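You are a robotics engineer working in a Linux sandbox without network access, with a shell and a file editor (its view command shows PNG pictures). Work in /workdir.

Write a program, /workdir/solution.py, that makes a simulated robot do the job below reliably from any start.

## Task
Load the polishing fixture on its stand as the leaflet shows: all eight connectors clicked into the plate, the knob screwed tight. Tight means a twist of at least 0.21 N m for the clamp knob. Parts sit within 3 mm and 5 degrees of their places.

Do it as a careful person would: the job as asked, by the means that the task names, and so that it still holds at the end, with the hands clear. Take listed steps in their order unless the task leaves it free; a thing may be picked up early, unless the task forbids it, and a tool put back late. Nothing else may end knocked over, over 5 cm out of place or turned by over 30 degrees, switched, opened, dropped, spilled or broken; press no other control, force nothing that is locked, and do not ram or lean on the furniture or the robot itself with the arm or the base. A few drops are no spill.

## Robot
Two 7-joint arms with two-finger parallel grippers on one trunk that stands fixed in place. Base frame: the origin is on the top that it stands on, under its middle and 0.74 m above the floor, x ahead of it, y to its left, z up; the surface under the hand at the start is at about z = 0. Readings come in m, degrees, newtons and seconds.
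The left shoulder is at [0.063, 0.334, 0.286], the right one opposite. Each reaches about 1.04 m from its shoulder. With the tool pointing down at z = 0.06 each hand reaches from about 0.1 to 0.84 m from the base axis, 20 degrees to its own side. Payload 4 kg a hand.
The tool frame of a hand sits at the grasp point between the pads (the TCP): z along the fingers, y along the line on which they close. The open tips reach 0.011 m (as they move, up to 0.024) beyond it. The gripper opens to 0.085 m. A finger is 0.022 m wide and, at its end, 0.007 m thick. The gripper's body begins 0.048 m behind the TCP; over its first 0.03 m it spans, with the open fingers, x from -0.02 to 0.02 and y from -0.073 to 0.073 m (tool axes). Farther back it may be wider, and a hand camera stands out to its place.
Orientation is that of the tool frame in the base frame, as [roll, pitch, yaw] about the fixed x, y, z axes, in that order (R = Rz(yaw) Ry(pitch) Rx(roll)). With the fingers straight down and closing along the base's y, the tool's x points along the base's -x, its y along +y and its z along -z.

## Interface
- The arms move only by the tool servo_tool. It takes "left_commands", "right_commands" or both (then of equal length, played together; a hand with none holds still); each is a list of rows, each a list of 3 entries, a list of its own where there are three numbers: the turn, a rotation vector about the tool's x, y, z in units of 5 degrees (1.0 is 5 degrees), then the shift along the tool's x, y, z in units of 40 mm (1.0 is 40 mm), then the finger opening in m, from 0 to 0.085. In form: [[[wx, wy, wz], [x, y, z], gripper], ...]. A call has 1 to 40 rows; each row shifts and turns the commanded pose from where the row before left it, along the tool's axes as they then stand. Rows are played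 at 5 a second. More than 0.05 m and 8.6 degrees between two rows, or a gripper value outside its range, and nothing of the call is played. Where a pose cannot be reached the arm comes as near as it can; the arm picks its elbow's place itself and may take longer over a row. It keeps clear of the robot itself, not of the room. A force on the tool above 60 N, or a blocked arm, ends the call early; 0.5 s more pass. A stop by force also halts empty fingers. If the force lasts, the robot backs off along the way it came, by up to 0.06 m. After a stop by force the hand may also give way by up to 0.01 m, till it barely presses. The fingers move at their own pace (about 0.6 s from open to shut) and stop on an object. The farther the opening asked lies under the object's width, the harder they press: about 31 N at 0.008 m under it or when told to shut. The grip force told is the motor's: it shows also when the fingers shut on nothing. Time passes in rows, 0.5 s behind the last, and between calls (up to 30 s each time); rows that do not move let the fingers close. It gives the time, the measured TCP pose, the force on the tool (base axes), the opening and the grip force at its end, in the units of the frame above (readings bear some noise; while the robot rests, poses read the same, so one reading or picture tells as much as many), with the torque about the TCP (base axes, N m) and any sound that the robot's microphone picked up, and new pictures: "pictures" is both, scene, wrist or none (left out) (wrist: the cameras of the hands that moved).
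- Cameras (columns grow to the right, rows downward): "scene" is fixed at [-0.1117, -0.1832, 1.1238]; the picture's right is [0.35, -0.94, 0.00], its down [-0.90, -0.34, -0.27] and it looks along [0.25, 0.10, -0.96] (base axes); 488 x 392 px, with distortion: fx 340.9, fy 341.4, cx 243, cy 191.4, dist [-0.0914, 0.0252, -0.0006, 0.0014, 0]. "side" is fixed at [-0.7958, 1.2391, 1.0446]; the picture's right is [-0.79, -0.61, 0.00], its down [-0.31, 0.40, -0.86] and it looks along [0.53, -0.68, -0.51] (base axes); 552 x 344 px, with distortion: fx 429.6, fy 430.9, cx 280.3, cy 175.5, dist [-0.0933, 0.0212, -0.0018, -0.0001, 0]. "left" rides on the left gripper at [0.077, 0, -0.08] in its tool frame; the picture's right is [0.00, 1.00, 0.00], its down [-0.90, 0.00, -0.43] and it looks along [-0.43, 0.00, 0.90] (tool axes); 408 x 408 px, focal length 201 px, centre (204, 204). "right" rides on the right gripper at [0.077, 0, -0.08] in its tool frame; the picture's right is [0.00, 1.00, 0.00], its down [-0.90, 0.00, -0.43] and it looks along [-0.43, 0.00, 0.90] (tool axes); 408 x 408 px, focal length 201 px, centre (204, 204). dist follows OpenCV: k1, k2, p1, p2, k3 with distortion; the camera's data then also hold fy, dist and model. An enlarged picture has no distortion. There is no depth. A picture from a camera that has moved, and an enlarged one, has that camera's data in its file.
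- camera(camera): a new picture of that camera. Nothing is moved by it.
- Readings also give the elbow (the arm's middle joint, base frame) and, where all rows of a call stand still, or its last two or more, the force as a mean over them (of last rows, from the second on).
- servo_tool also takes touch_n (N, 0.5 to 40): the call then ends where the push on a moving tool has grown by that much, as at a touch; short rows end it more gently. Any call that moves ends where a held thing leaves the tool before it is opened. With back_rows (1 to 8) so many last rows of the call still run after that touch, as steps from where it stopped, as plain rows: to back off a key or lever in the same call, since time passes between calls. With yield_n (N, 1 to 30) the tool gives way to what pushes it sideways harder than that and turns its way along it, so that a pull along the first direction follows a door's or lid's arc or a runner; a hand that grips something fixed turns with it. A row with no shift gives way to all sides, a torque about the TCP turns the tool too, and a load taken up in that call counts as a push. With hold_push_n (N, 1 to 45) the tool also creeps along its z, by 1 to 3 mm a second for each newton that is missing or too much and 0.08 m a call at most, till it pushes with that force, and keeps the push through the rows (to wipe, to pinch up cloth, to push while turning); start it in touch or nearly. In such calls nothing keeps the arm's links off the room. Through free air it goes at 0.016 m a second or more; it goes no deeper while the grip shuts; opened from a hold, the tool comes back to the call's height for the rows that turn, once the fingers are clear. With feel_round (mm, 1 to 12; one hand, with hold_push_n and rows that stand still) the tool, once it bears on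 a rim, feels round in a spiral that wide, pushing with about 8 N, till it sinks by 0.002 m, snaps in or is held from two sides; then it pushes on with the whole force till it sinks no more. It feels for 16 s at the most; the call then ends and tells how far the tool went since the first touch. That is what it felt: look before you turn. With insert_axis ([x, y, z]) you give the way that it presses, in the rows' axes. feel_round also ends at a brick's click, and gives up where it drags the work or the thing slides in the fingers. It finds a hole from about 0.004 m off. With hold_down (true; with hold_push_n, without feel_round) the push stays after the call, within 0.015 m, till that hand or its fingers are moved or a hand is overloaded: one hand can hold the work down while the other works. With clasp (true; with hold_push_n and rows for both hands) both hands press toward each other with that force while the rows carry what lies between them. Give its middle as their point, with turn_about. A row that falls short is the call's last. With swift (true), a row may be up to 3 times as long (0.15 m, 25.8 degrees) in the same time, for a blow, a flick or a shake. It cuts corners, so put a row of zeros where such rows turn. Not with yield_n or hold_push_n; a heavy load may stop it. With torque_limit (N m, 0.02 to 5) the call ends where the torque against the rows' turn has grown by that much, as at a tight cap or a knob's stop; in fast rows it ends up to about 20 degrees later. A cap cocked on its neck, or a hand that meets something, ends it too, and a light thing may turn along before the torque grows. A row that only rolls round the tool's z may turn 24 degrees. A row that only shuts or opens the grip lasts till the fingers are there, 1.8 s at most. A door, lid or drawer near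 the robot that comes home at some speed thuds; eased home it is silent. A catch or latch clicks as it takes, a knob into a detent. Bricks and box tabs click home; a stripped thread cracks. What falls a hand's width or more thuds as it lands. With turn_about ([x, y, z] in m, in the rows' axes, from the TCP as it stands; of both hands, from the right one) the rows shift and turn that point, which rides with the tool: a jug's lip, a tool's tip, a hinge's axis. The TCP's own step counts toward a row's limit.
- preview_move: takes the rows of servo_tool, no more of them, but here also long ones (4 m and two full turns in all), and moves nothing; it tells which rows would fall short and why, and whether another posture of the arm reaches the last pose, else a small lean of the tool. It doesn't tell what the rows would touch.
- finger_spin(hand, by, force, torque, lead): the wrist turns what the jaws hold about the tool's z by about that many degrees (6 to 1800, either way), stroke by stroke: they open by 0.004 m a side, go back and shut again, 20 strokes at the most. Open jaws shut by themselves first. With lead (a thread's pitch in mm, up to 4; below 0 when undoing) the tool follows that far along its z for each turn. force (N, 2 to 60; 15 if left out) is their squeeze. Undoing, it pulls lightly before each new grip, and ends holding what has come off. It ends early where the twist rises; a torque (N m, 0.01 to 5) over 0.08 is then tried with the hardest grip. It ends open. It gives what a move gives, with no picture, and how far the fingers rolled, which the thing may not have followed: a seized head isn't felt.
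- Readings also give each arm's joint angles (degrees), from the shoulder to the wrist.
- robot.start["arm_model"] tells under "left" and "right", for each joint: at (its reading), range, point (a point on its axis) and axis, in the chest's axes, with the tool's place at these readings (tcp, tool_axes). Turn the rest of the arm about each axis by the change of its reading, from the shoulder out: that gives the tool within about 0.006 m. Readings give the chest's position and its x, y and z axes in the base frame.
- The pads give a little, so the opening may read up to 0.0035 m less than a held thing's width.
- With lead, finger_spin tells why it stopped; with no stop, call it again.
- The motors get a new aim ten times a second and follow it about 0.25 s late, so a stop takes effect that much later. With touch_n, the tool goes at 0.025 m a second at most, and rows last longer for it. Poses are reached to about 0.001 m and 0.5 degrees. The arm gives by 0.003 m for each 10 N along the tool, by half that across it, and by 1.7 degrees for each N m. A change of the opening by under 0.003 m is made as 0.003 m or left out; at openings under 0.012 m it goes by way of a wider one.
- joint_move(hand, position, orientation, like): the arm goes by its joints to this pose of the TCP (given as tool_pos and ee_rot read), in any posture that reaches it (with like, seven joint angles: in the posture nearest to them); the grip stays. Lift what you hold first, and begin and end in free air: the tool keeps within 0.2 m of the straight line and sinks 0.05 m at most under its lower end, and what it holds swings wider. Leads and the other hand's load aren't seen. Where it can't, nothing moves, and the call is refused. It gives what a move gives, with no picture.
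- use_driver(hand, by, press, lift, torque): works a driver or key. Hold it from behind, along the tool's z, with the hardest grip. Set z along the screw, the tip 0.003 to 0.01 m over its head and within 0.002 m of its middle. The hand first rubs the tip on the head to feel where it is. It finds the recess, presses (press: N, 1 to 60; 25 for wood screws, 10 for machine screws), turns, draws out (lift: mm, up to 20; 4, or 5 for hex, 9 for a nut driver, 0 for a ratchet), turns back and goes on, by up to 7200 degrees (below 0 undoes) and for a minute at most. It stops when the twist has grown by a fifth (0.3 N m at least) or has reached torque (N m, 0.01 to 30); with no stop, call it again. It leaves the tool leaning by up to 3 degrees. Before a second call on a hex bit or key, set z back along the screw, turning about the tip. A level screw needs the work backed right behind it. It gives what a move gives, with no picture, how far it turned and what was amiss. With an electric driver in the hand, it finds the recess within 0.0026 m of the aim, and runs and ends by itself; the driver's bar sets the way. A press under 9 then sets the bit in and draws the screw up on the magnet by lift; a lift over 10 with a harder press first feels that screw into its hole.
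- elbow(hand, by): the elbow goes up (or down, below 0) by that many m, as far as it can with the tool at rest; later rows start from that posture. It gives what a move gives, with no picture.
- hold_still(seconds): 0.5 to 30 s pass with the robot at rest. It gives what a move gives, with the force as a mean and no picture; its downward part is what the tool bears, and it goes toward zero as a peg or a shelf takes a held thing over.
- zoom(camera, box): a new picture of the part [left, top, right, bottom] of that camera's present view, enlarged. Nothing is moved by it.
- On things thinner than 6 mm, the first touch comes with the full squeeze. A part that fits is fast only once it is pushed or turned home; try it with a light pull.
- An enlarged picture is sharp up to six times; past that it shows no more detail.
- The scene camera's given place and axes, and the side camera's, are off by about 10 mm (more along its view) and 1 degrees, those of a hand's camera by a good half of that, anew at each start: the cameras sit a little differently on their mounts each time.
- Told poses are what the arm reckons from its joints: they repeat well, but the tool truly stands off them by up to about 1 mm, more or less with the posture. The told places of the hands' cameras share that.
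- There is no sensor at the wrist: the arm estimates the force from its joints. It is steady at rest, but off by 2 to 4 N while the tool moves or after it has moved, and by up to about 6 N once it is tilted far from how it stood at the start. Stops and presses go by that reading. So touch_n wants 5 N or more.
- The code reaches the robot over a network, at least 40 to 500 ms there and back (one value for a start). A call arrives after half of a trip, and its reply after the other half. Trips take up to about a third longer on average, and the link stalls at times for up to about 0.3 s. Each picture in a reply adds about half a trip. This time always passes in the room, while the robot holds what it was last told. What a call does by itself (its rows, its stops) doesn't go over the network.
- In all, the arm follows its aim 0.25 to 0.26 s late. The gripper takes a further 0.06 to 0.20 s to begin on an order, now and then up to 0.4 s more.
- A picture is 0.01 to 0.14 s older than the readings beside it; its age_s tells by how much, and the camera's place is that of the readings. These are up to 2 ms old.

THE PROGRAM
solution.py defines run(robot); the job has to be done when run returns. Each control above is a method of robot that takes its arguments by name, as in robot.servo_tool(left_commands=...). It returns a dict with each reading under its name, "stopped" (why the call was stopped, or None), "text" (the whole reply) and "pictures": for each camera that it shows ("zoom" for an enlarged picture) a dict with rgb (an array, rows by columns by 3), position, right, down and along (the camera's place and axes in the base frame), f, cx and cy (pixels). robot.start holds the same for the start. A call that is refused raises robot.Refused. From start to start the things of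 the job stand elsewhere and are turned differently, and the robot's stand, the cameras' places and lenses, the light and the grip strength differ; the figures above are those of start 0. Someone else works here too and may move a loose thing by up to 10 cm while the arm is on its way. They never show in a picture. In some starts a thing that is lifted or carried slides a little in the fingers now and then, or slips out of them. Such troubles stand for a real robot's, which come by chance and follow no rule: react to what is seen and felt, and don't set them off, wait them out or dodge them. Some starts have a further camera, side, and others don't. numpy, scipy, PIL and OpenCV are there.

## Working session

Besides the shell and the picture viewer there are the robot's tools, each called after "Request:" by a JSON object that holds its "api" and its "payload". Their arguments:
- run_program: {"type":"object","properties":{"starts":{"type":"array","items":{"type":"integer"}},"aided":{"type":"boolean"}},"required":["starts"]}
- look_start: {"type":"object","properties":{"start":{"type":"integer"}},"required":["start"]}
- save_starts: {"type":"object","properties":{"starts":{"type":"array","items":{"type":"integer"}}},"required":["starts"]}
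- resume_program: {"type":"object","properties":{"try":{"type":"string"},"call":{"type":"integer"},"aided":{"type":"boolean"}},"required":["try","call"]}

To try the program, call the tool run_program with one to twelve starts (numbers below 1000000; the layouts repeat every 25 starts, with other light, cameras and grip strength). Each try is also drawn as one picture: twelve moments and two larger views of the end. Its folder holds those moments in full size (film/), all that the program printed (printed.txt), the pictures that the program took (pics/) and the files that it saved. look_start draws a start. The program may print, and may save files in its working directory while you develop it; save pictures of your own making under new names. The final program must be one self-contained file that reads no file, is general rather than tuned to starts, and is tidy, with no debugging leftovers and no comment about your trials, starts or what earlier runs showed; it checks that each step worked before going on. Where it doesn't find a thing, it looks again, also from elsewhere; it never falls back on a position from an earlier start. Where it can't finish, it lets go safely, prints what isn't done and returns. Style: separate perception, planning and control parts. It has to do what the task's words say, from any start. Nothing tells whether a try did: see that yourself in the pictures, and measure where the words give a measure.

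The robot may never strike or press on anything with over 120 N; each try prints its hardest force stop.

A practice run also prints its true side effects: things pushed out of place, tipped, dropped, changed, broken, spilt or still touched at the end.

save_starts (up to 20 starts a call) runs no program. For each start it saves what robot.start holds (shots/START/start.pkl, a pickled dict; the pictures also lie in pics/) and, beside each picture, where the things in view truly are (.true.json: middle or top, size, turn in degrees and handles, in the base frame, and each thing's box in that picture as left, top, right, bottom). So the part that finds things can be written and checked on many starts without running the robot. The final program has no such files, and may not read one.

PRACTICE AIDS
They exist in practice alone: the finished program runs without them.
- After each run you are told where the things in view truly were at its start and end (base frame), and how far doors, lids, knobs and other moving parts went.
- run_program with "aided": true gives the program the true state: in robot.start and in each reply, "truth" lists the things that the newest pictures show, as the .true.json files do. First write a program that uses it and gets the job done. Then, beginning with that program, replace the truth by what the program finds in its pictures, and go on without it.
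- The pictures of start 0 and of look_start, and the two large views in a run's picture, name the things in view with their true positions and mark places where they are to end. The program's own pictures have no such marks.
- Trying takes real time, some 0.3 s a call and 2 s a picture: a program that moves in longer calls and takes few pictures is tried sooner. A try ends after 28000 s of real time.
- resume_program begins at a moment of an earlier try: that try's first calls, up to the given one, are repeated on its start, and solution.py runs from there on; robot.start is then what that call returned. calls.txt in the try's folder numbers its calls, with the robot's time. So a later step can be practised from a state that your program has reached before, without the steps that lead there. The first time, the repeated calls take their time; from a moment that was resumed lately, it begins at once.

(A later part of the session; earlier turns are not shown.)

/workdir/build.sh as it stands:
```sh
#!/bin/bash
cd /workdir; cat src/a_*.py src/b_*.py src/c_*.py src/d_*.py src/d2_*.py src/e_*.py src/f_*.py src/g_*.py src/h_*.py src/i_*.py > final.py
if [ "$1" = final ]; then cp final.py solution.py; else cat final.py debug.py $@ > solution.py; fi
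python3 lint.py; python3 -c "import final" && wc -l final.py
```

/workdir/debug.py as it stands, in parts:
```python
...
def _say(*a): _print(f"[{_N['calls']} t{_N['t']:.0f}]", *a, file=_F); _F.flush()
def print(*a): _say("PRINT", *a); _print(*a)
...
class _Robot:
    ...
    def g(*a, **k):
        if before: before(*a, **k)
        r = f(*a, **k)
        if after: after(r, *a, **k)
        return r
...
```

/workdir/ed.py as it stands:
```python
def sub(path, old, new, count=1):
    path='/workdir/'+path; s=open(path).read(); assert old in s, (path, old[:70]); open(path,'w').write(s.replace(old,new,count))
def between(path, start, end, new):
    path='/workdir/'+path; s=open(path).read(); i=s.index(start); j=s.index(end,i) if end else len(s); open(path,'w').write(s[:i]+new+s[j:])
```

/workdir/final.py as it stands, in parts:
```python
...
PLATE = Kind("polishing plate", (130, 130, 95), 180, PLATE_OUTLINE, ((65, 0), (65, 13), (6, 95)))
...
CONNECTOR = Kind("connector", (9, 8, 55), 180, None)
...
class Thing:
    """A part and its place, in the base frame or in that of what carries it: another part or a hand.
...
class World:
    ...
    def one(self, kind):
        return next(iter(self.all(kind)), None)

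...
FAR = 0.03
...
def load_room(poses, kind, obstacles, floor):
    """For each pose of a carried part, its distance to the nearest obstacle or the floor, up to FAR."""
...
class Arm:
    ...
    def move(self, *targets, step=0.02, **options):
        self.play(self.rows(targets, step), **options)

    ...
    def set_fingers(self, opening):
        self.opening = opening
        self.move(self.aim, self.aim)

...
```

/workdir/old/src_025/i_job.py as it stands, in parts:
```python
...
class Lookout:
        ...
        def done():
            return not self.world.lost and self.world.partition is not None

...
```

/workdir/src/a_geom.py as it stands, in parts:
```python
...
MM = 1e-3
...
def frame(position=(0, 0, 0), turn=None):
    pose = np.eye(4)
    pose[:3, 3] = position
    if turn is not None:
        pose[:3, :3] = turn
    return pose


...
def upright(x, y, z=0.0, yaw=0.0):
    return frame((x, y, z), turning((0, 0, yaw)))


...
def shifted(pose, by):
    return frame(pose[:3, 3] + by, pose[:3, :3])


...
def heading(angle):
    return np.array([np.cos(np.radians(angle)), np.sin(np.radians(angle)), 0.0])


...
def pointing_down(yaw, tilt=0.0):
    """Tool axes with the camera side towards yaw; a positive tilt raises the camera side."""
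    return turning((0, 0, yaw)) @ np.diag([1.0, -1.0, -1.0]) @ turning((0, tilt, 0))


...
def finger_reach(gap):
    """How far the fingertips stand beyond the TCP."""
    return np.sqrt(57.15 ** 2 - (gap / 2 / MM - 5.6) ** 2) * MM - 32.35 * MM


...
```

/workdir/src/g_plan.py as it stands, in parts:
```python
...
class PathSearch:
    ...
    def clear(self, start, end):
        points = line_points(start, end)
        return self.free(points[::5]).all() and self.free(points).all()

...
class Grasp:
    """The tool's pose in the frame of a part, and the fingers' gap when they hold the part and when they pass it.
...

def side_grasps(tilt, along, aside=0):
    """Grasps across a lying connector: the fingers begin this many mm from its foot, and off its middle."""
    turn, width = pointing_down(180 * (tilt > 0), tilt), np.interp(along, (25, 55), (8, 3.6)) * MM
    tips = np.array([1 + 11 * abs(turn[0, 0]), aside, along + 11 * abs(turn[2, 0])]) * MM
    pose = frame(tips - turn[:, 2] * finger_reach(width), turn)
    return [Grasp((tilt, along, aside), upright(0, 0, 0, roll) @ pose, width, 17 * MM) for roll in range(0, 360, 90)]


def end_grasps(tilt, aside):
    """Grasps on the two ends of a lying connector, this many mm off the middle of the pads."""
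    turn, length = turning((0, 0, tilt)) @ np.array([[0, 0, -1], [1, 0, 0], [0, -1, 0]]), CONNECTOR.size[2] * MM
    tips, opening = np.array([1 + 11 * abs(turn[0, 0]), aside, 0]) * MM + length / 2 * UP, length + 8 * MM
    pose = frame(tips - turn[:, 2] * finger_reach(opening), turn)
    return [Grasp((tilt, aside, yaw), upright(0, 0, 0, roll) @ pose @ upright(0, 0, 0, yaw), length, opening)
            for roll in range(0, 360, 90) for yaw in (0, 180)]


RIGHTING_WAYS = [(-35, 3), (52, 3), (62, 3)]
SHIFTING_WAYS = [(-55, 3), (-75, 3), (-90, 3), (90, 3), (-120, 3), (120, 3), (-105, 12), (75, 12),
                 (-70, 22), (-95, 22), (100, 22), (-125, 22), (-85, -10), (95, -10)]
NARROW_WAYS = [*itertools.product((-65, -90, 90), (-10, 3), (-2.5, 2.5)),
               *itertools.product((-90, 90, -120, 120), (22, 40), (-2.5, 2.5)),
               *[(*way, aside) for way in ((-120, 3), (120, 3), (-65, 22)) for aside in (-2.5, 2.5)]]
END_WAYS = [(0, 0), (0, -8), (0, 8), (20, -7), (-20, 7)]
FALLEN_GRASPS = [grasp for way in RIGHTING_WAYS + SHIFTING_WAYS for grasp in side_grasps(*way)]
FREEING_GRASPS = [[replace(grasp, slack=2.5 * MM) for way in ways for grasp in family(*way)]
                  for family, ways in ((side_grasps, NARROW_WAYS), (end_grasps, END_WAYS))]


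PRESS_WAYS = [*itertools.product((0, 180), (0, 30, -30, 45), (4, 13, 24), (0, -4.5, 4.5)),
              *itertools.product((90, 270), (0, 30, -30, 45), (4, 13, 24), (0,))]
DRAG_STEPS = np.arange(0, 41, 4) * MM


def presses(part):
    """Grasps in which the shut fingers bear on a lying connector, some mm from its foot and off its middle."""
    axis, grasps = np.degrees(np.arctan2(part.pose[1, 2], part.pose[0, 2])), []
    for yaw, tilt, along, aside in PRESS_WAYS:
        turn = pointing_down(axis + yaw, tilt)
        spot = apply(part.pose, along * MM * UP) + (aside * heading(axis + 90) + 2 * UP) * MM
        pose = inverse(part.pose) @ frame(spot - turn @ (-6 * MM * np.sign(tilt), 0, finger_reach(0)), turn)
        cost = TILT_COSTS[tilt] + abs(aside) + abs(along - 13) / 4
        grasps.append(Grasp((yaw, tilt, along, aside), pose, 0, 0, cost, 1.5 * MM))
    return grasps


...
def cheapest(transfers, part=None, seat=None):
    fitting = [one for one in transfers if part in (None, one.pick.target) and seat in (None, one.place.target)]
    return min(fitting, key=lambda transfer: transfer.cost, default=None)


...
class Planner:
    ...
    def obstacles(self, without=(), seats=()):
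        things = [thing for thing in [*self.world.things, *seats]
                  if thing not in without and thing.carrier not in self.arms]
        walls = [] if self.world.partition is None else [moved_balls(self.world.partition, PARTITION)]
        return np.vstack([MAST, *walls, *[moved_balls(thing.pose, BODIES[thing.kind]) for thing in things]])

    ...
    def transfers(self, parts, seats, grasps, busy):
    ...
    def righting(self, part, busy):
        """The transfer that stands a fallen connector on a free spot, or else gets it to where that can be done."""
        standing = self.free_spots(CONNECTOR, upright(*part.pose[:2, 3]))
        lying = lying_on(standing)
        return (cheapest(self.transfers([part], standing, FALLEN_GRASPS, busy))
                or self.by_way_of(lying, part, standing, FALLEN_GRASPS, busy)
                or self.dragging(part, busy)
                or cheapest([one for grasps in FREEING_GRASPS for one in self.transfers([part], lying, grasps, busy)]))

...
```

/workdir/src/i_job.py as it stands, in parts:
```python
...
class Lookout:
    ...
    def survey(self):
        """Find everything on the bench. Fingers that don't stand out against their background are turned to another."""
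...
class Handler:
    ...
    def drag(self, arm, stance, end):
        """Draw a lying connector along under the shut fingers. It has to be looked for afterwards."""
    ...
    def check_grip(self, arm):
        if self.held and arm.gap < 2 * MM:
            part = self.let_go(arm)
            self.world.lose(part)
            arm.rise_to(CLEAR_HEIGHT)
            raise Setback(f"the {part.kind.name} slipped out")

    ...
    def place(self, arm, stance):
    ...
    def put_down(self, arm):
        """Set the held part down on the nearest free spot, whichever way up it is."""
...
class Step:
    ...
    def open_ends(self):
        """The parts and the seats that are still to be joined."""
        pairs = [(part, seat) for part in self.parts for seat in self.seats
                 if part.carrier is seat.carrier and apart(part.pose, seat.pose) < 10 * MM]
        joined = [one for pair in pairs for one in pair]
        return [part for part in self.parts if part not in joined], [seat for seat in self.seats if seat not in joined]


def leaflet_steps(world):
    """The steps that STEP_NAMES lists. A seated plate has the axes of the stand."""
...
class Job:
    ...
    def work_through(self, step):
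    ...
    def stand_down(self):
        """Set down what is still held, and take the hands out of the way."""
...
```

```bash
cd /workdir && cat > t.py <<'EOF'
from ed import *
between('src/g_plan.py','def side_grasps(','def end_grasps(','''def side_grasps(tilt, along):
    """Grasps across a lying connector: the fingers begin this many mm from its foot."""
    turn, width = pointing_down(180 * (tilt > 0), tilt), 8 * MM
    tips = np.array([1 + 11 * abs(turn[0, 0]), 0, along + 11 * abs(turn[2, 0])]) * MM
    pose = frame(tips - turn[:, 2] * finger_reach(width), turn)
    return [Grasp((tilt, along), upright(0, 0, 0, roll) @ pose, width, 17 * MM) for roll in range(0, 360, 90)]


''')
between('src/g_plan.py','NARROW_WAYS =','def presses(','''END_WAYS = [(0, 0), (0, -8), (0, 8), (20, -7), (-20, 7)]
FALLEN_GRASPS = [grasp for way in RIGHTING_WAYS + SHIFTING_WAYS for grasp in side_grasps(*way)]
FREEING_GRASPS = [replace(grasp, slack=2.5 * MM) for way in END_WAYS for grasp in end_grasps(*way)]
PRESS_WAYS = [*itertools.product((0, 180), (0, 30, -30, 45), (4, 13, 24, 38), (0, -4.5, 4.5)),
              *itertools.product((90, 270), (0, 30, -30, 45), (4, 13, 24, 38), (0,))]
DRAG_STEPS = np.arange(0, 41, 4) * MM


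''')
sub('src/g_plan.py','cheapest([one for grasps in FREEING_GRASPS for one in self.transfers([part], lying, grasps, busy)]))','cheapest(self.transfers([part], lying, FREEING_GRASPS, busy)))')
EOF
python3 t.py
cat > exp_drop3.py <<'EOF'

MOST_TRIES = 8
def _truth(robot, near):
    r = robot._r.camera(camera="scene")
    c = [t for t in r.get("truth", []) if "connector" in t["name"] and "holder" not in t["name"] and (t["tilt"] > 3 or not (.034 < t["centre"][2] < .038 or .059 < t["centre"][2] < .063))]
    _say("TRUTH", [(t["centre"], t["yaw"], t["tilt"]) for t in c], [(t["centre"][:2], t["yaw"]) for t in r.get("truth", []) if "holder" in t["name"]])
def _run(robot):
    job = Job(robot); job.lookout.survey(); W = job.world; P = job.planner; H = job.handler
    rng = np.random.default_rng(int(round(W.one(PLATE).pose[0, 3] * 1e3)) + 11); done = []; place = H.place; forced = []; righting = P.righting; drag = H.drag
    def dropping(arm, stance):
        part = H.held
        if part.kind is CONNECTOR and part not in done:
            done.append(part)
            if len(done) in (2, 4, 7):
                way = heading(rng.random() * 360)
                arm.move(shifted(arm.aim, way * rng.uniform(.012, .035)))
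                _say("DROP", part.pose[:3, 3] / MM)
                arm.set_fingers(0.02); arm.set_fingers(0.0); _truth(robot, part.pose)
                forced.extend([part, part])
                H.check_grip(arm)
        place(arm, stance)
    def forcing(part, busy):
        if part in forced:
            forced.remove(part)
            t = P.dragging(part, busy)
            if t: _say("FORCED planned"); return t
            obst = P.obstacles([part]); ends = []
            for a in rng.permutation(12) * 30:
                poses = np.array([shifted(part.pose, s * heading(a)) for s in np.arange(0, .031, .005)])
                rooms = load_room(poses, CONNECTOR, obst, -FAR)
                if rooms.min() >= min(rooms[0], .01) - MM: ends.append(Thing(CONNECTOR, poses[-1]))
            gs = presses(part)
            for _ in range(8):
                tilt, along = rng.choice([0, 30, -30, 45]), rng.choice([4, 13, 24, 38])
                t = cheapest(P.transfers([part], ends[:1], [g for g in gs if g.way[1] == tilt and g.way[2] == along and rng.random() < .6] or gs, busy))
                if t: _say("FORCED random"); return t
        return righting(part, busy)
    def dragging(*a):
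        try: drag(*a)
        finally: _truth(robot, None)
    H.place = dropping; P.righting = forcing; H.drag = dragging
    for step in leaflet_steps(W)[:3]:
        while True:
            try: job.work_through(step); break
            except Failure as e:
                print("EXP", e); parts, seats = step.open_ends()
                bad = [p for p in parts if p.carrier is None] or parts
                _truth(robot, None); W.lost.clear(); step.parts.remove(bad[0]); step.seats.remove(seats[0])
                if H.held: H.put_down(job.pilot.busy)
    job.stand_down()
EOF
./build.sh | tail -3; sed -n 1,3p runs/035_start93/calls.txt; grep -n "slipped\|PRINT" runs/035_start93/debug.txt | head -5;  ./build.sh exp_drop3.py | tail -1
```

```text
long lines []
DUPLICATES []
2342 final.py
1 0.2 s zoom
2 0.5 s zoom
3 2.3 s camera
149:[153 t225] PRINT Setback: the connector slipped out.
230:[238 t374] PRINT Setback: no grasp brings the connector on.
231:[238 t374] PRINT Setback: no grasp brings the connector on.
232:[238 t374] PRINT Setback: no grasp brings the connector on.
233:[238 t374] PRINT Setback: no grasp brings the connector on.
2342 final.py
```

Request:
{"api": "run_program", "payload": {"starts": [2,3,6,9,13,18], "aided": true}}

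```text
start 2: the program ran to its end; ended at 798 s after 578 calls; force stops 0; side effects: none; picture: runs/037_start2/film.png
truly, at the start (base frame, m): polishing plate middle [0.054, -0.143, 0.047], turned 136.0 degrees; boot guide middle [-0.168, -0.096, 0.015], turned -99.0 degrees; large ring weight middle [0.371, -0.517, 0.007], turned 156.0 degrees; small ring weight middle [0.652, -0.332, 0.007], turned 144.0 degrees; cured connector middle [0.185, -0.364, 0.036], turned -25.0 degrees; cured connector middle [0.223, -0.382, 0.036], turned -25.0 degrees; cured connector middle [0.261, -0.4, 0.036], turned -25.0 degrees; cured connector middle [0.299, -0.418, 0.036], turned -25.0 degrees; cured connector middle [0.365, -0.379, 0.036], turned -19.0 degrees; cured connector middle [0.404, -0.392, 0.036], turned -19.0 degrees; cured connector middle [0.444, -0.406, 0.036], turned -19.0 degrees; cured connector middle [0.484, -0.419, 0.036], turned -19.0 degrees; clamp knob middle [0.358, -0.218, 0.009], turned -92.0 degrees; leaflet middle [0.461, -0.048, 0.133], turned -37.0 degrees; far connector holder middle [0.424, -0.399, 0.009], turned -19.0 degrees; near connector holder middle [0.242, -0.391, 0.009], turned -25.0 degrees
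truly, at the end (base frame, m): polishing plate middle [0.251, -0.243, 0.077], turned 135.0 degrees; boot guide middle [-0.168, -0.096, 0.015], turned -99.0 degrees; large ring weight middle [0.371, -0.517, 0.007], turned 156.0 degrees; small ring weight middle [0.652, -0.332, 0.007], turned 144.0 degrees; cured connector middle [0.232, -0.288, 0.061], turned 134.0 degrees; cured connector middle [0.207, -0.224, 0.061], turned -45.0 degrees; cured connector middle [0.269, -0.288, 0.061], turned -45.0 degrees; cured connector middle [0.206, -0.261, 0.061], turned 134.0 degrees; cured connector middle [0.27, -0.199, 0.061], turned -45.0 degrees; cured connector middle [0.464, -0.538, 0.004], turned -180.0 degrees; cured connector middle [0.295, -0.262, 0.061], turned -46.0 degrees; cured connector middle [0.295, -0.225, 0.061], turned 134.0 degrees; clamp knob middle [0.358, -0.218, 0.009], turned -92.0 degrees
Setback: the connector slipped out.
Setback: the connector slipped out.
Setback: the connector slipped out.
Setback: a joint move was refused: it found no way there; nothing moved.
Setback: a joint move was refused: it found no way there; nothing moved.
Setback: a joint move was refused: it found no way there; nothing moved.
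Setback: a joint move was refused: it found no way there; nothing moved.
Setback: a joint move was refused: it found no way there; nothing moved.
EXP too many setbacks in a row
Setback: the connector slipped out.
end {'calls': 568, 't': 797.6, 'pics': 194}

start 3: the program ran to its end; ended at 792 s after 576 calls; force stops 0; side effects: none; picture: runs/037_start3/film.png
truly, at the start (base frame, m): polishing plate middle [0.213, 0.188, 0.047], turned 156.0 degrees; boot guide middle [0.264, 0.451, 0.015], turned 110.0 degrees; large ring weight middle [0.281, -0.431, 0.007], turned 53.0 degrees; small ring weight middle [0.486, -0.26, 0.007], turned -78.0 degrees; cured connector middle [0.161, -0.05, 0.036], turned -86.0 degrees; cured connector middle [0.164, -0.092, 0.036], turned -86.0 degrees; cured connector middle [0.167, -0.134, 0.036], turned -86.0 degrees; cured connector middle [0.323, -0.126, 0.036], turned -88.0 degrees; cured connector middle [0.325, -0.168, 0.036], turned -88.0 degrees; cured connector middle [0.326, -0.21, 0.036], turned -88.0 degrees; cured connector middle [0.328, -0.252, 0.036], turned -88.0 degrees; clamp knob middle [0.339, 0.158, 0.009], turned -15.0 degrees; leaflet middle [0.492, 0.058, 0.133], turned -88.0 degrees; far connector holder middle [0.326, -0.189, 0.009], turned -88.0 degrees; near connector holder middle [0.166, -0.113, 0.009], turned -86.0 degrees
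truly, at the end (base frame, m): polishing plate middle [0.255, 0.001, 0.077], turned 90.0 degrees; boot guide middle [0.264, 0.451, 0.015], turned 110.0 degrees; large ring weight middle [0.281, -0.431, 0.007], turned 53.0 degrees; small ring weight middle [0.486, -0.26, 0.007], turned -78.0 degrees; cured connector middle [0.211, -0.017, 0.061], turned -91.0 degrees; cured connector middle [0.237, 0.045, 0.061], turned -90.0 degrees; cured connector middle [0.211, 0.019, 0.061], turned -90.0 degrees; cured connector middle [0.237, -0.044, 0.061], turned -91.0 degrees; cured connector middle [0.299, -0.018, 0.061], turned -90.0 degrees; cured connector middle [0.274, 0.045, 0.062], turned -88.0 degrees; cured connector middle [0.3, 0.019, 0.061], turned 90.0 degrees; cured connector middle [0.328, -0.252, 0.036], turned -88.0 degrees; clamp knob middle [0.339, 0.158, 0.009], turned -15.0 degrees
Setback: the polishing plate isn't seen in its place.
Setback: the connector slipped out.
Setback: a joint move was refused: it found no way there; nothing moved.
Setback: a joint move was refused: it found no way there; nothing moved.
Setback: a joint move was refused: it found no way there; nothing moved.
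Setback: a joint move was refused: it found no way there; nothing moved.
Setback: a joint move was refused: it found no way there; nothing moved.
EXP too many setbacks in a row
Setback: a joint move was refused: it found no way there; nothing moved.
Setback: a joint move was refused: it found no way there; nothing moved.
Setback: a joint move was refused: it found no way there; nothing moved.
Setback: a joint move was refused: it found no way there; nothing moved.
Setback: the connector has slid in the fingers.
Setback: the connector slipped out.
Setback: the connector slipped out.
end {'calls': 566, 't': 792.0, 'pics': 196}

start 6: the program ran to its end; ended at 762 s after 595 calls; force stops 0; side effects: none; picture: runs/037_start6/film.png
truly, at the start (base frame, m): polishing plate middle [0.13, 0.156, 0.047], turned 132.0 degrees; boot guide middle [0.246, 0.357, 0.015], turned -15.0 degrees; large ring weight middle [0.208, -0.377, 0.007], turned -161.0 degrees; small ring weight middle [0.363, -0.374, 0.007], turned -147.0 degrees; cured connector middle [0.161, -0.044, 0.036], turned -88.0 degrees; cured connector middle [0.163, -0.086, 0.036], turned -88.0 degrees; cured connector middle [0.164, -0.128, 0.036], turned -88.0 degrees; cured connector middle [0.165, -0.17, 0.036], turned -88.0 degrees; cured connector middle [0.232, -0.13, 0.036], turned -84.0 degrees; cured connector middle [0.237, -0.172, 0.036], turned -84.0 degrees; cured connector middle [0.241, -0.214, 0.036], turned -84.0 degrees; cured connector middle [0.246, -0.255, 0.036], turned -84.0 degrees; clamp knob middle [0.361, 0.319, 0.009], turned 71.0 degrees; leaflet middle [0.501, -0.012, 0.133], turned -79.0 degrees; far connector holder middle [0.239, -0.193, 0.009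], turned -84.0 degrees
truly, at the end (base frame, m): polishing plate middle [0.255, 0.0, 0.077], turned 89.0 degrees; boot guide middle [0.246, 0.357, 0.015], turned -15.0 degrees; large ring weight middle [0.208, -0.377, 0.007], turned -161.0 degrees; small ring weight middle [0.363, -0.374, 0.007], turned -147.0 degrees; cured connector middle [0.236, -0.044, 0.062], turned -91.0 degrees; cured connector middle [0.013, -0.13, 0.004], turned 90.0 degrees; cured connector middle [0.237, 0.045, 0.061], turned -91.0 degrees; cured connector middle [0.21, -0.018, 0.061], turned -91.0 degrees; cured connector middle [0.272, -0.045, 0.061], turned 90.0 degrees; cured connector middle [0.299, 0.018, 0.061], turned -91.0 degrees; cured connector middle [0.274, 0.044, 0.062], turned 89.0 degrees; cured connector middle [0.299, -0.019, 0.061], turned -91.0 degrees; clamp knob middle [0.361, 0.319, 0.009], turned 71.0 degrees
Setback: the connector slipped out.
Setback: the connector isn't seen in its place.
Setback: the connector slipped out.
Setback: the connector slipped out.
Setback: the fingers didn't close on the connector.
Setback: the fingers didn't close on the connector.
Setback: the connector isn't seen in its place.
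EXP too many setbacks in a row
end {'calls': 585, 't': 762.1, 'pics': 213}

start 9: the program ran to its end; ended at 779 s after 540 calls; force stops 1, the hardest at 60 N; side effects: none; picture: runs/037_start9/film.png
truly, at the start (base frame, m): polishing plate middle [0.134, 0.16, 0.047], turned 169.0 degrees; boot guide middle [0.2, 0.346, 0.015], turned -107.0 degrees; large ring weight middle [0.293, -0.432, 0.007], turned 73.0 degrees; small ring weight middle [0.39, -0.367, 0.007], turned 52.0 degrees; cured connector middle [0.213, -0.15, 0.036], turned -117.0 degrees; cured connector middle [0.194, -0.188, 0.036], turned -117.0 degrees; cured connector middle [0.176, -0.225, 0.036], turned -117.0 degrees; cured connector middle [0.157, -0.263, 0.036], turned -117.0 degrees; cured connector middle [0.33, -0.122, 0.036], turned -81.0 degrees; cured connector middle [0.337, -0.164, 0.036], turned -81.0 degrees; cured connector middle [0.343, -0.205, 0.036], turned -81.0 degrees; cured connector middle [0.35, -0.246, 0.036], turned -81.0 degrees; clamp knob middle [0.474, 0.192, 0.009], turned -5.0 degrees; leaflet middle [0.491, -0.064, 0.133], turned -89.0 degrees; far connector holder middle [0.34, -0.184, 0.009], turned -81.0 degrees; near connector holder middle [0.185, -0.207, 0.009], turned -117.0 degrees
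truly, at the end (base frame, m): polishing plate middle [0.255, 0.0, 0.077], turned 89.0 degrees; boot guide middle [0.2, 0.346, 0.015], turned -107.0 degrees; large ring weight middle [0.293, -0.432, 0.007], turned 73.0 degrees; small ring weight middle [0.39, -0.367, 0.007], turned 52.0 degrees; cured connector middle [0.21, -0.018, 0.061], turned -90.0 degrees; cured connector middle [0.237, 0.044, 0.061], turned -90.0 degrees; cured connector middle [0.236, -0.044, 0.061], turned 89.0 degrees; cured connector middle [0.211, 0.019, 0.061], turned 90.0 degrees; cured connector middle [0.273, -0.045, 0.061], turned 90.0 degrees; cured connector middle [0.299, -0.019, 0.061], turned -90.0 degrees; cured connector middle [0.274, 0.044, 0.061], turned -90.0 degrees; cured connector middle [0.299, 0.018, 0.061], turned -90.0 degrees; clamp knob middle [0.474, 0.192, 0.009], turned -5.0 degrees
Setback: the connector slipped out.
Setback: the connector slipped out.
Setback: something was moved.
Setback: the connector slipped out.
end {'calls': 531, 't': 779.3, 'pics': 187}

start 13: the program ran to its end; ended at 731 s after 600 calls; force stops 0; side effects: none; picture: runs/037_start13/film.png
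truly, at the start (base frame, m): polishing plate middle [0.25, 0.318, 0.047], turned -74.0 degrees; boot guide middle [0.218, 0.553, 0.015], turned 153.0 degrees; large ring weight middle [-0.012, -0.237, 0.007], turned -80.0 degrees; small ring weight middle [0.256, -0.223, 0.007], turned 103.0 degrees; cured connector middle [0.095, 0.051, 0.036], turned -73.0 degrees; cured connector middle [0.107, 0.011, 0.036], turned -73.0 degrees; cured connector middle [0.12, -0.029, 0.036], turned -73.0 degrees; cured connector middle [0.132, -0.069, 0.036], turned -73.0 degrees; cured connector middle [0.247, -0.041, 0.036], turned -57.0 degrees; cured connector middle [0.27, -0.076, 0.036], turned -57.0 degrees; cured connector middle [0.293, -0.111, 0.036], turned -57.0 degrees; cured connector middle [0.316, -0.146, 0.036], turned -57.0 degrees; clamp knob middle [0.073, 0.127, 0.009], turned 36.0 degrees; leaflet middle [0.462, 0.047, 0.133], turned -91.0 degrees; far connector holder middle [0.281, -0.093, 0.009], turned -57.0 degrees; near connector holder middle [0.113, -0.009, 0.009], turned -73.0 degrees
truly, at the end (base frame, m): polishing plate middle [0.205, 0.099, 0.077], turned -89.0 degrees; boot guide middle [0.218, 0.553, 0.015], turned 153.0 degrees; large ring weight middle [-0.012, -0.237, 0.007], turned -80.0 degrees; small ring weight middle [0.256, -0.223, 0.007], turned 103.0 degrees; cured connector middle [0.161, 0.08, 0.061], turned -90.0 degrees; cured connector middle [0.16, 0.117, 0.061], turned -89.0 degrees; cured connector middle [0.186, 0.143, 0.061], turned -90.0 degrees; cured connector middle [0.187, 0.055, 0.062], turned 90.0 degrees; cured connector middle [0.223, 0.144, 0.061], turned -90.0 degrees; cured connector middle [0.25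, 0.082, 0.061], turned 91.0 degrees; cured connector middle [0.358, -0.086, 0.005], turned -92.0 degrees; cured connector middle [0.249, 0.118, 0.061], turned 91.0 degrees; clamp knob middle [0.073, 0.127, 0.009], turned 36.0 degrees
Setback: the connector slipped out.
Setback: the connector slipped out.
Setback: the right arm didn't arrive: stopped (right hand): the held thing left the tool; the commanded pose is now the measured one.
Setback: the connector slipped out.
EXP too many setbacks in a row
Setback: the connector slipped out.
end {'calls': 588, 't': 730.6, 'pics': 225}

start 18: the program ran to its end; ended at 636 s after 475 calls; force stops 0; side effects: none; picture: runs/037_start18/film.png
truly, at the start (base frame, m): polishing plate middle [0.119, 0.104, 0.047], turned 86.0 degrees; boot guide middle [0.356, 0.302, 0.015], turned -56.0 degrees; large ring weight middle [0.288, -0.469, 0.007], turned 99.0 degrees; small ring weight middle [0.434, -0.338, 0.007], turned -29.0 degrees; cured connector middle [0.178, -0.263, 0.036], turned -89.0 degrees; cured connector middle [0.179, -0.305, 0.036], turned -89.0 degrees; cured connector middle [0.179, -0.347, 0.036], turned -89.0 degrees; cured connector middle [0.18, -0.389, 0.036], turned -89.0 degrees; cured connector middle [0.271, -0.229, 0.036], turned -98.0 degrees; cured connector middle [0.266, -0.27, 0.036], turned -98.0 degrees; cured connector middle [0.26, -0.312, 0.036], turned -98.0 degrees; cured connector middle [0.255, -0.354, 0.036], turned -98.0 degrees; clamp knob middle [0.371, 0.132, 0.009], turned 177.0 degrees; leaflet middle [0.517, -0.065, 0.133], turned -89.0 degrees; far connector holder middle [0.263, -0.291, 0.009], turned -98.0 degrees; near connector holder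 middle [0.179, -0.326, 0.009], turned -89.0 degrees
truly, at the end (base frame, m): polishing plate middle [0.255, -0.1, 0.077], turned 90.0 degrees; boot guide middle [0.356, 0.302, 0.015], turned -56.0 degrees; large ring weight middle [0.288, -0.469, 0.007], turned 99.0 degrees; small ring weight middle [0.434, -0.338, 0.007], turned -29.0 degrees; cured connector middle [0.236, -0.144, 0.061], turned -90.0 degrees; cured connector middle [0.21, -0.082, 0.061], turned 90.0 degrees; cured connector middle [0.21, -0.118, 0.061], turned -90.0 degrees; cured connector middle [0.236, -0.055, 0.061], turned -90.0 degrees; cured connector middle [0.273, -0.055, 0.061], turned -90.0 degrees; cured connector middle [0.299, -0.118, 0.061], turned -89.0 degrees; cured connector middle [0.299, -0.081, 0.061], turned -89.0 degrees; cured connector middle [0.273, -0.144, 0.062], turned -90.0 degrees; clamp knob middle [0.371, 0.132, 0.009], turned 177.0 degrees
Setback: the connector slipped out.
Setback: the connector slipped out.
Setback: a joint move was refused: it found no way there; nothing moved.
Setback: a joint move was refused: it found no way there; nothing moved.
Setback: a joint move was refused: it found no way there; nothing moved.
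Setback: a joint move was refused: it found no way there; nothing moved.
Setback: a joint move was refused: it found no way there; nothing moved.
Setback: the connector slipped out.
end {'calls': 468, 't': 636.0, 'pics': 157}
```

```bash
cd /workdir && for s in 2 3 6 9 13 18; do echo "== $s"; grep -A0 "TRUTH\|DRAG\|DROP\|FORCED\|REFUSED\|PRINT" runs/037_start$s/debug.txt | cut -c1-210 | sed 's/joint_move it found no way there; nothing moved//' | grep -v "PRINT Setback: a joint\|FORCED\|DROP" | cut -c1-150; done
```

```text
== 2
--
[78 t101] TRUTH [([0.63, -0.473, 0.005], 155.0, 90)] [([0.424, -0.399], -19.0), ([0.242, -0.391], -25.0)]
--
[79 t103] PRINT Setback: the connector slipped out.
--
[87 t107] DRAG right (90, 45, 38, 0) c0 [ 655.82 -484.68    4.5 ] by [ 25.98 -15.     0.  ]
--
[98 t126] TRUTH [([0.649, -0.49, 0.005], 168.0, 90)] [([0.424, -0.399], -19.0), ([0.242, -0.391], -25.0)]
--
[106 t132] DRAG right (180, 30, 38, 0) c1 [ 674.99 -496.01    4.5 ] by [-25.98  15.     0.  ]
--
[117 t151] TRUTH [([0.643, -0.474, 0.004], 115.0, 90)] [([0.424, -0.399], -19.0), ([0.242, -0.391], -25.0)]
--
[142 t180] PRINT Setback: the connector slipped out.
--
--
[237 t309] TRUTH [([0.329, -0.474, 0.004], 178.0, 90)] [([0.423, -0.399], -19.0), ([0.242, -0.391], -25.0)]
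--
[238 t310] PRINT Setback: the connector slipped out.
--
[246 t314] DRAG right (90, 0, 13, 0) c2 [ 329.57 -501.02    4.5 ] by [-20.   -34.64   0.  ]
--
[257 t333] TRUTH [([0.312, -0.505, 0.004], 178.0, 90)] [([0.242, -0.391], -25.0), ([0.423, -0.399], -19.0)]
--
[265 t338] DRAG right (90, 0, 13, 0) c2 [ 311.27 -533.04    4.5 ] by [-6.93 -4.    0.  ]
--
[276 t355] TRUTH [([0.305, -0.508, 0.004], 178.0, 90)] [([0.242, -0.391], -25.0), ([0.423, -0.399], -19.0)]
--
[318 t408] REFUSED  [ 14.  38.  20. 129. -46. -43.   2.] [ 585. -523.  169.]
--
[319 t408] REFUSED  [ -9.  36.   0. 138. -38. -57.   4.] [ 528. -566.  169.]
--
[320 t408] REFUSED  [ 17.  37.   0. 129. -69. -56.  14.] [ 568. -426.  169.]
--
[321 t408] REFUSED  [ 32.  38.  20. 130. -67. -45.   8.] [ 568. -426.  169.]
--
[322 t408] REFUSED  [ 49.  45.  45. 130. -59. -29.  -5.] [ 568. -426.  169.]
[322 t408] PRINT EXP too many setbacks in a row
[322 t408] TRUTH [([0.464, -0.556, 0.15], -180.0, 90)] [([0.423, -0.399], -19.0), ([0.242, -0.391], -25.0)]
--
--
[395 t545] TRUTH [([0.198, -0.393, 0.013], -32.0, 71), ([0.464, -0.538, 0.004], -180.0, 90)] [([0.242, -0.391], -25.0), ([0.423, -0.399], -19.0)]
--
[396 t547] PRINT Setback: the connector slipped out.
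--
[408 t556] DRAG right (90, 30, 13, 0) c2 [ 183.83 -415.21    5.53] by [-20.   -34.64   0.  ]
--
[419 t576] TRUTH [([0.197, -0.393, 0.013], -32.0, 72), ([0.464, -0.538, 0.004], -180.0, 90)] [([0.242, -0.391], -25.0), ([0.423, -0.399], -19.0)]
--
[427 t580] DRAG right (90, 30, 13, 0) c3 [ 183.51 -415.31    3.89] by [-20.   -34.64   0.  ]
--
[438 t596] TRUTH [([0.194, -0.393, 0.012], -27.0, 76), ([0.464, -0.538, 0.004], -180.0, 90)] [([0.241, -0.391], -25.0), ([0.423, -0.399], -19.0)]
== 3
[26 t30] PRINT Setback: the polishing plate isn't seen in its place.
--
--
[86 t108] TRUTH [([0.281, -0.195, 0.004], 47.0, 90)] [([0.326, -0.189], -88.0), ([0.166, -0.113], -86.0)]
--
[87 t110] PRINT Setback: the connector slipped out.
--
[95 t115] DRAG left (270, 0, 24, 0) c1 [ 301.47 -212.77    4.5 ] by [-32.   0.   0.]
--
[109 t146] TRUTH [([0.249, -0.193, 0.004], 47.0, 90)] [([0.326, -0.189], -88.0), ([0.166, -0.113], -86.0)]
--
[117 t150] DRAG left (180, 0, 38, 0) c0 [ 269.22 -211.72    4.5 ] by [15.   25.98  0.  ]
--
[128 t170] TRUTH [([0.263, -0.166, 0.004], 47.0, 90)] [([0.326, -0.189], -88.0), ([0.166, -0.113], -86.0)]
--
[170 t226] REFUSED  [ 76.  60.  45.  54. 111. -58.  61.] [ 382. -407.  175.]
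--
[171 t226] REFUSED  [ 76.  39.  20.  89. 123. -33.  69.] [ 283. -311.  174.]
--
[172 t226] REFUSED  [ 55.  54.   0.  56. 142. -68.  94.] [ 297. -317.  174.]
--
[173 t226] REFUSED  [ 90.  44.  45.  89. 105. -46.  78.] [ 283. -311.  174.]
--
[174 t226] REFUSED  [ 39.  41. -20.  87. 152. -52.  98.] [ 257. -197.  174.]
[174 t226] PRINT EXP too many setbacks in a row
[174 t226] TRUTH [([0.222, -0.265, 0.149], 0.0, 90)] [([0.326, -0.189], -88.0), ([0.166, -0.113], -86.0)]
--
[190 t254] REFUSED  [ 68.  56.  20.  52. 134. -49.  53.] [ 382. -410.  175.]
--
[191 t254] REFUSED  [ 51.  39.   0.  87. 137. -58. 109.] [ 258. -200.  175.]
--
[192 t254] REFUSED  [ 63.  55.  20.  56. 126. -75. 100.] [ 298. -320.  175.]
--
[193 t254] REFUSED  [ 89.  61.  70.  76.  89. -70.  78.] [ 364. -334.  175.]
--
[199 t271] PRINT Setback: the connector has slid in the fingers.
--
--
[266 t379] TRUTH [([0.28, -0.236, 0.004], 50.0, 90)] [([0.166, -0.113], -86.0), ([0.326, -0.189], -88.0)]
--
[267 t381] PRINT Setback: the connector slipped out.
--
[279 t388] DRAG left (0, 0, 24, 0) c0 [ 302.2  -254.25    4.5 ] by [-32.   0.   0.]
--
[290 t408] TRUTH [([0.248, -0.235, 0.004], 50.0, 90)] [([0.326, -0.189], -88.0), ([0.166, -0.113], -86.0)]
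--
[298 t413] DRAG left (0, 0, 24, 0) c0 [ 270.17 -252.29    4.5 ] by [  0. -30.   0.]
--
[309 t429] TRUTH [([0.246, -0.26, 0.004], 50.0, 90)] [([0.326, -0.189], -88.0), ([0.166, -0.113], -86.0)]
--
--
[420 t592] TRUTH [([0.186, -0.436, 0.028], 135.0, 0), ([0.137, -0.141, 0.005], 97.0, 90)] [([0.166, -0.113], -86.0), ([0.326, -0.189], -88.0)]
--
[421 t594] PRINT Setback: the connector slipped out.
--
[429 t598] DRAG left (180, 0, 13, 4.5) c2 [ 139.76 -167.55    4.5 ] by [-32.   0.   0.]
--
[440 t616] TRUTH [([0.186, -0.436, 0.028], 135.0, 0), ([0.126, -0.141, 0.004], -176.0, 90)] [([0.166, -0.113], -86.0), ([0.326, -0.189], -88.0)]
--
[448 t621] DRAG left (180, 0, 13, 0) c0 [ 127.76 -168.25    4.5 ] by [-20.   0.   0.]
--
[459 t639] TRUTH [([0.186, -0.436, 0.028], 135.0, 0), ([0.105, -0.14, 0.004], -175.0, 90)] [([0.166, -0.113], -86.0), ([0.326, -0.189], -88.0)]
== 6
--
[75 t92] TRUTH [([0.189, -0.157, 0.011], 54.0, 76)] [([0.239, -0.193], -84.0), ([0.163, -0.107], -88.0)]
--
[76 t94] PRINT Setback: the connector slipped out.
--
[105 t131] DRAG right (180, -30, 4, 0) c0 [ 450.23 -331.32    4.  ] by [ 25.98 -15.     0.  ]
--
[116 t146] TRUTH [([0.431, -0.312, 0.004], 42.0, 90)] [([0.239, -0.193], -84.0), ([0.163, -0.107], -89.0)]
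--
[135 t165] PRINT Setback: the connector isn't seen in its place.
--
--
[226 t282] TRUTH [([0.185, -0.249, 0.004], -83.0, 90)] [([0.239, -0.193], -84.0), ([0.163, -0.107], -89.0)]
--
[227 t284] PRINT Setback: the connector slipped out.
--
[235 t288] DRAG left (180, 0, 13, 0) c0 [ 211.7  -245.35    4.5 ] by [-24.   0.   0.]
--
[248 t314] TRUTH [([0.161, -0.247, 0.004], -83.0, 90)] [([0.239, -0.193], -84.0), ([0.163, -0.107], -89.0)]
--
[260 t321] DRAG left (0, 45, 4, 0) c0 [ 188.96 -243.82    4.5 ] by [ 15.   -25.98   0.  ]
--
[273 t346] TRUTH [([0.158, -0.247, 0.004], -82.0, 90)] [([0.239, -0.193], -84.0), ([0.163, -0.107], -89.0)]
--
--
[415 t535] TRUTH [([0.191, -0.097, 0.004], 0.0, 90)] [([0.163, -0.107], -89.0), ([0.239, -0.193], -84.0)]
--
[416 t536] PRINT Setback: the connector slipped out.
--
[424 t540] DRAG left (0, 0, 24, 4.5) c8 [189.57 -69.15   4.5 ] by [  0. -30.   0.]
--
[437 t565] TRUTH [([0.19, -0.123, 0.004], 0.0, 90)] [([0.163, -0.107], -89.0), ([0.239, -0.193], -84.0)]
--
[445 t569] DRAG left (0, 0, 13, 4.5) c7 [189.34 -95.47   4.5 ] by [ 6.   10.39  0.  ]
--
[456 t585] TRUTH [([0.196, -0.109, 0.004], 0.0, 90)] [([0.163, -0.107], -89.0), ([0.239, -0.193], -84.0)]
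--
[476 t610] PRINT Setback: the fingers didn't close on the connector.
--
[488 t628] PRINT Setback: the fingers didn't close on the connector.
--
[491 t634] PRINT Setback: the connector isn't seen in its place.
--
[499 t639] DRAG left (270, 0, 4, 0) c7 [200.81 -98.58   4.5 ] by [-4.  0.  0.]
--
[510 t660] TRUTH [([0.198, -0.124, 0.004], 7.0, 90)] [([0.163, -0.107], -89.0), ([0.239, -0.193], -84.0)]
--
[560 t728] PRINT EXP too many setbacks in a row
[560 t728] TRUTH [([0.013, -0.13, 0.004], 90.0, 90)] [([0.163, -0.107], -89.0), ([0.239, -0.193], -84.0)]
== 9
--
[77 t107] TRUTH [([0.294, -0.034, 0.046], -71.0, 90)] [([0.34, -0.184], -81.0), ([0.185, -0.207], -117.0)]
--
[78 t109] PRINT Setback: the connector slipped out.
--
[86 t114] DRAG right (180, 0, 13, 0) c0 [269.24 -26.2   46.73] by [ 10.   -17.32   0.  ]
--
[97 t132] TRUTH [([0.365, 0.005, 0.005], -34.0, 90)] [([0.34, -0.184], -81.0), ([0.185, -0.207], -117.0)]
--
[105 t137] DRAG right (0, 0, 24, 0) c2 [390.21 -10.55   4.5 ] by [-16.   0.   0.]
--
[116 t155] TRUTH [([0.35, 0.003, 0.005], -33.0, 90)] [([0.34, -0.184], -81.0), ([0.185, -0.207], -117.0)]
--
--
[202 t291] TRUTH [([0.162, 0.208, 0.028], 180.0, 0), ([0.314, -0.266, 0.008], -81.0, 102)] [([0.34, -0.184], -81.0), ([0.185, -0.207], -117.0)]
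--
[203 t293] PRINT Setback: the connector slipped out.
--
[211 t298] DRAG right (270, 0, 13, 0) c1 [ 341.57 -262.01   16.52] by [  0. -40.   0.]
--
[222 t320] TRUTH [([0.162, 0.208, 0.028], 180.0, 0), ([0.315, -0.29, 0.008], -82.0, 102)] [([0.34, -0.207], -79.0), ([0.185, -0.207], -117.0)]
--
[230 t325] DRAG right (270, 0, 13, 0) c1 [ 342.12 -285.08   18.42] by [  0. -24.   0.]
--
[241 t343] TRUTH [([0.162, 0.208, 0.028], 180.0, 0), ([0.318, -0.305, 0.008], -82.0, 102)] [([0.341, -0.223], -78.0), ([0.185, -0.207], -117.0)]
--
[252 t356] PRINT Setback: something was moved.
--
--
[402 t585] TRUTH [([0.224, -0.26, 0.004], -116.0, 90)] [([0.185, -0.207], -116.0), ([0.341, -0.223], -78.0)]
--
[403 t587] PRINT Setback: the connector slipped out.
--
[411 t591] DRAG left (90, 0, 13, 0) c0 [ 198.94 -247.9     4.5 ] by [ 20.78 -12.     0.  ]
--
[422 t610] TRUTH [([0.242, -0.27, 0.004], -116.0, 90)] [([0.185, -0.207], -116.0), ([0.341, -0.223], -78.0)]
--
[430 t615] DRAG right (0, -30, 24, 0) c0 [ 217.13 -258.59    4.5 ] by [  0. -30.   0.]
--
[444 t643] TRUTH [([0.239, -0.295, 0.004], -119.0, 90)] [([0.185, -0.207], -116.0), ([0.341, -0.223], -78.0)]
== 13
--
[92 t115] TRUTH [([0.316, -0.09, 0.005], 124.0, 90)] [([0.281, -0.093], -57.0), ([0.113, -0.009], -73.0)]
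--
[93 t116] PRINT Setback: the connector slipped out.
--
[101 t119] DRAG right (0, 0, 4, 4.5) c3 [301.26 -65.8    4.5 ] by [ 0. 40.  0.]
--
[112 t135] TRUTH [([0.313, -0.082, 0.005], 125.0, 90)] [([0.281, -0.093], -57.0), ([0.113, -0.009], -73.0)]
--
[120 t138] DRAG right (0, 0, 13, 4.5) c2 [297.46 -58.42   4.5 ] by [ 0. 40.  0.]
--
[131 t154] TRUTH [([0.312, -0.042, 0.005], 125.0, 90)] [([0.281, -0.093], -57.0), ([0.113, -0.009], -73.0)]
--
--
[218 t261] TRUTH [([0.259, -0.372, 0.028], -180.0, 0), ([0.353, -0.086, 0.005], -82.0, 90)] [([0.281, -0.093], -57.0), ([0.113, -0.009], -73.0)]
--
[219 t263] PRINT Setback: the connector slipped out.
--
[227 t266] DRAG right (270, 30, 38, 0) c9 [ 356.4  -113.16    4.5 ] by [-20.    34.64   0.  ]
--
[239 t288] TRUTH [([0.259, -0.372, 0.028], -180.0, 0), ([0.354, -0.087, 0.005], -85.0, 90)] [([0.281, -0.093], -57.0), ([0.113, -0.009], -73.0)]
--
[251 t294] DRAG right (270, 30, 38, 0) c11 [ 355.96 -113.56    4.5 ] by [-20.    34.64   0.  ]
--
[262 t310] TRUTH [([0.259, -0.372, 0.028], -180.0, 0), ([0.355, -0.087, 0.005], -88.0, 90)] [([0.281, -0.093], -57.0), ([0.113, -0.009], -73.0)]
--
[274 t317] DRAG right (270, 45, 38, 0) c12 [ 355.55 -113.69    4.5 ] by [-20.    34.64   0.  ]
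--
[285 t338] TRUTH [([0.259, -0.372, 0.028], -180.0, 0), ([0.356, -0.087, 0.005], -92.0, 90)] [([0.281, -0.093], -57.0), ([0.113, -0.009], -73.0)]
--
[293 t343] DRAG right (270, 45, 24, 0) c14 [ 355.1  -113.79    9.03] by [-20.    34.64   0.  ]
--
[304 t363] TRUTH [([0.259, -0.372, 0.028], -180.0, 0), ([0.358, -0.086, 0.005], -92.0, 90)] [([0.281, -0.093], -57.0), ([0.113, -0.009], -73.0)]
--
[324 t394] PRINT Setback: the right arm didn't arrive: stopped (right hand): the held thing left the tool; the commanded pose is now the measured one.
--
[325 t396] PRINT Setback: the connector slipped out.
--
[377 t464] PRINT EXP too many setbacks in a row
[377 t464] TRUTH [([0.316, -0.362, 0.028], 0.0, 0), ([0.358, -0.086, 0.005], -92.0, 90)] [([0.281, -0.093], -57.0), ([0.113, -0.009], -73.0)]
--
--
[460 t559] TRUTH [([0.189, -0.112, 0.004], -126.0, 90), ([0.358, -0.086, 0.005], -92.0, 90)] [([0.113, -0.009], -73.0), ([0.281, -0.093], -57.0)]
--
[461 t560] PRINT Setback: the connector slipped out.
--
[469 t564] DRAG right (90, 0, 13, 0) c3 [167.23 -94.2    4.5 ] by [20.  0.  0.]
--
[480 t585] TRUTH [([0.207, -0.113, 0.004], -126.0, 90), ([0.358, -0.086, 0.005], -92.0, 90)] [([0.281, -0.093], -57.0), ([0.113, -0.009], -73.0)]
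--
[492 t591] DRAG right (180, 30, 4, 0) c0 [185.21 -95.64   4.5 ] by [ 0. 30.  0.]
--
[505 t616] TRUTH [([0.207, -0.085, 0.004], -126.0, 90), ([0.358, -0.086, 0.005], -92.0, 90)] [([0.281, -0.093], -57.0), ([0.113, -0.009], -73.0)]
== 18
--
[78 t96] TRUTH [([0.213, -0.424, 0.004], 128.0, 90)] [([0.179, -0.326], -89.0), ([0.263, -0.291], -98.0)]
--
[79 t98] PRINT Setback: the connector slipped out.
--
[91 t105] DRAG right (180, -30, 13, 0) c0 [ 234.78 -407.41    4.5 ] by [  8.   -13.86   0.  ]
--
[102 t122] TRUTH [([0.222, -0.438, 0.004], 128.0, 90)] [([0.179, -0.326], -89.0), ([0.263, -0.291], -98.0)]
--
[110 t126] DRAG right (270, 45, 4, 0) c1 [ 243.23 -421.71    4.5 ] by [-25.98 -15.     0.  ]
--
[121 t147] TRUTH [([0.196, -0.453, 0.004], 128.0, 90)] [([0.179, -0.326], -89.0), ([0.263, -0.291], -98.0)]
--
--
[209 t269] TRUTH [([0.301, -0.203, 0.004], -94.0, 90)] [([0.263, -0.291], -98.0), ([0.179, -0.326], -89.0)]
--
[210 t271] PRINT Setback: the connector slipped out.
--
[218 t275] DRAG right (270, 0, 38, 0) c2 [ 273.15 -201.34    4.5 ] by [40.  0.  0.]
--
[229 t294] TRUTH [([0.339, -0.202, 0.004], -94.0, 90)] [([0.263, -0.291], -98.0), ([0.179, -0.326], -89.0)]
--
[237 t299] DRAG right (270, 0, 13, 0) c1 [ 310.7  -199.87    4.5 ] by [ 17.32 -10.     0.  ]
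--
[248 t316] TRUTH [([0.353, -0.212, 0.004], -94.0, 90)] [([0.263, -0.291], -98.0), ([0.179, -0.326], -89.0)]
--
[356 t475] REFUSED  [ 79.  53.   0.  45.  -0.  82. -80.] [ 179. -305.  186.]
--
[357 t475] REFUSED  [ 73.  54. -20.  45.  16.  83. -87.] [ 179. -305.  186.]
--
[358 t475] REFUSED  [  88.   42.   20.   72.  -21.   55. -156.] [ 179. -305.  187.]
--
[360 t480] REFUSED  [ 66.  59. -45.  44.  37.  87. -96.] [ 179. -305.  186.]
--
[362 t482] REFUSED  [ 86.  53.  20.  46. -16.  83. -73.] [ 179. -305.  186.]
--
--
[400 t539] TRUTH [] [([0.179, -0.325], -89.0), ([0.263, -0.291], -98.0)]
--
[401 t541] PRINT Setback: the connector slipped out.
```

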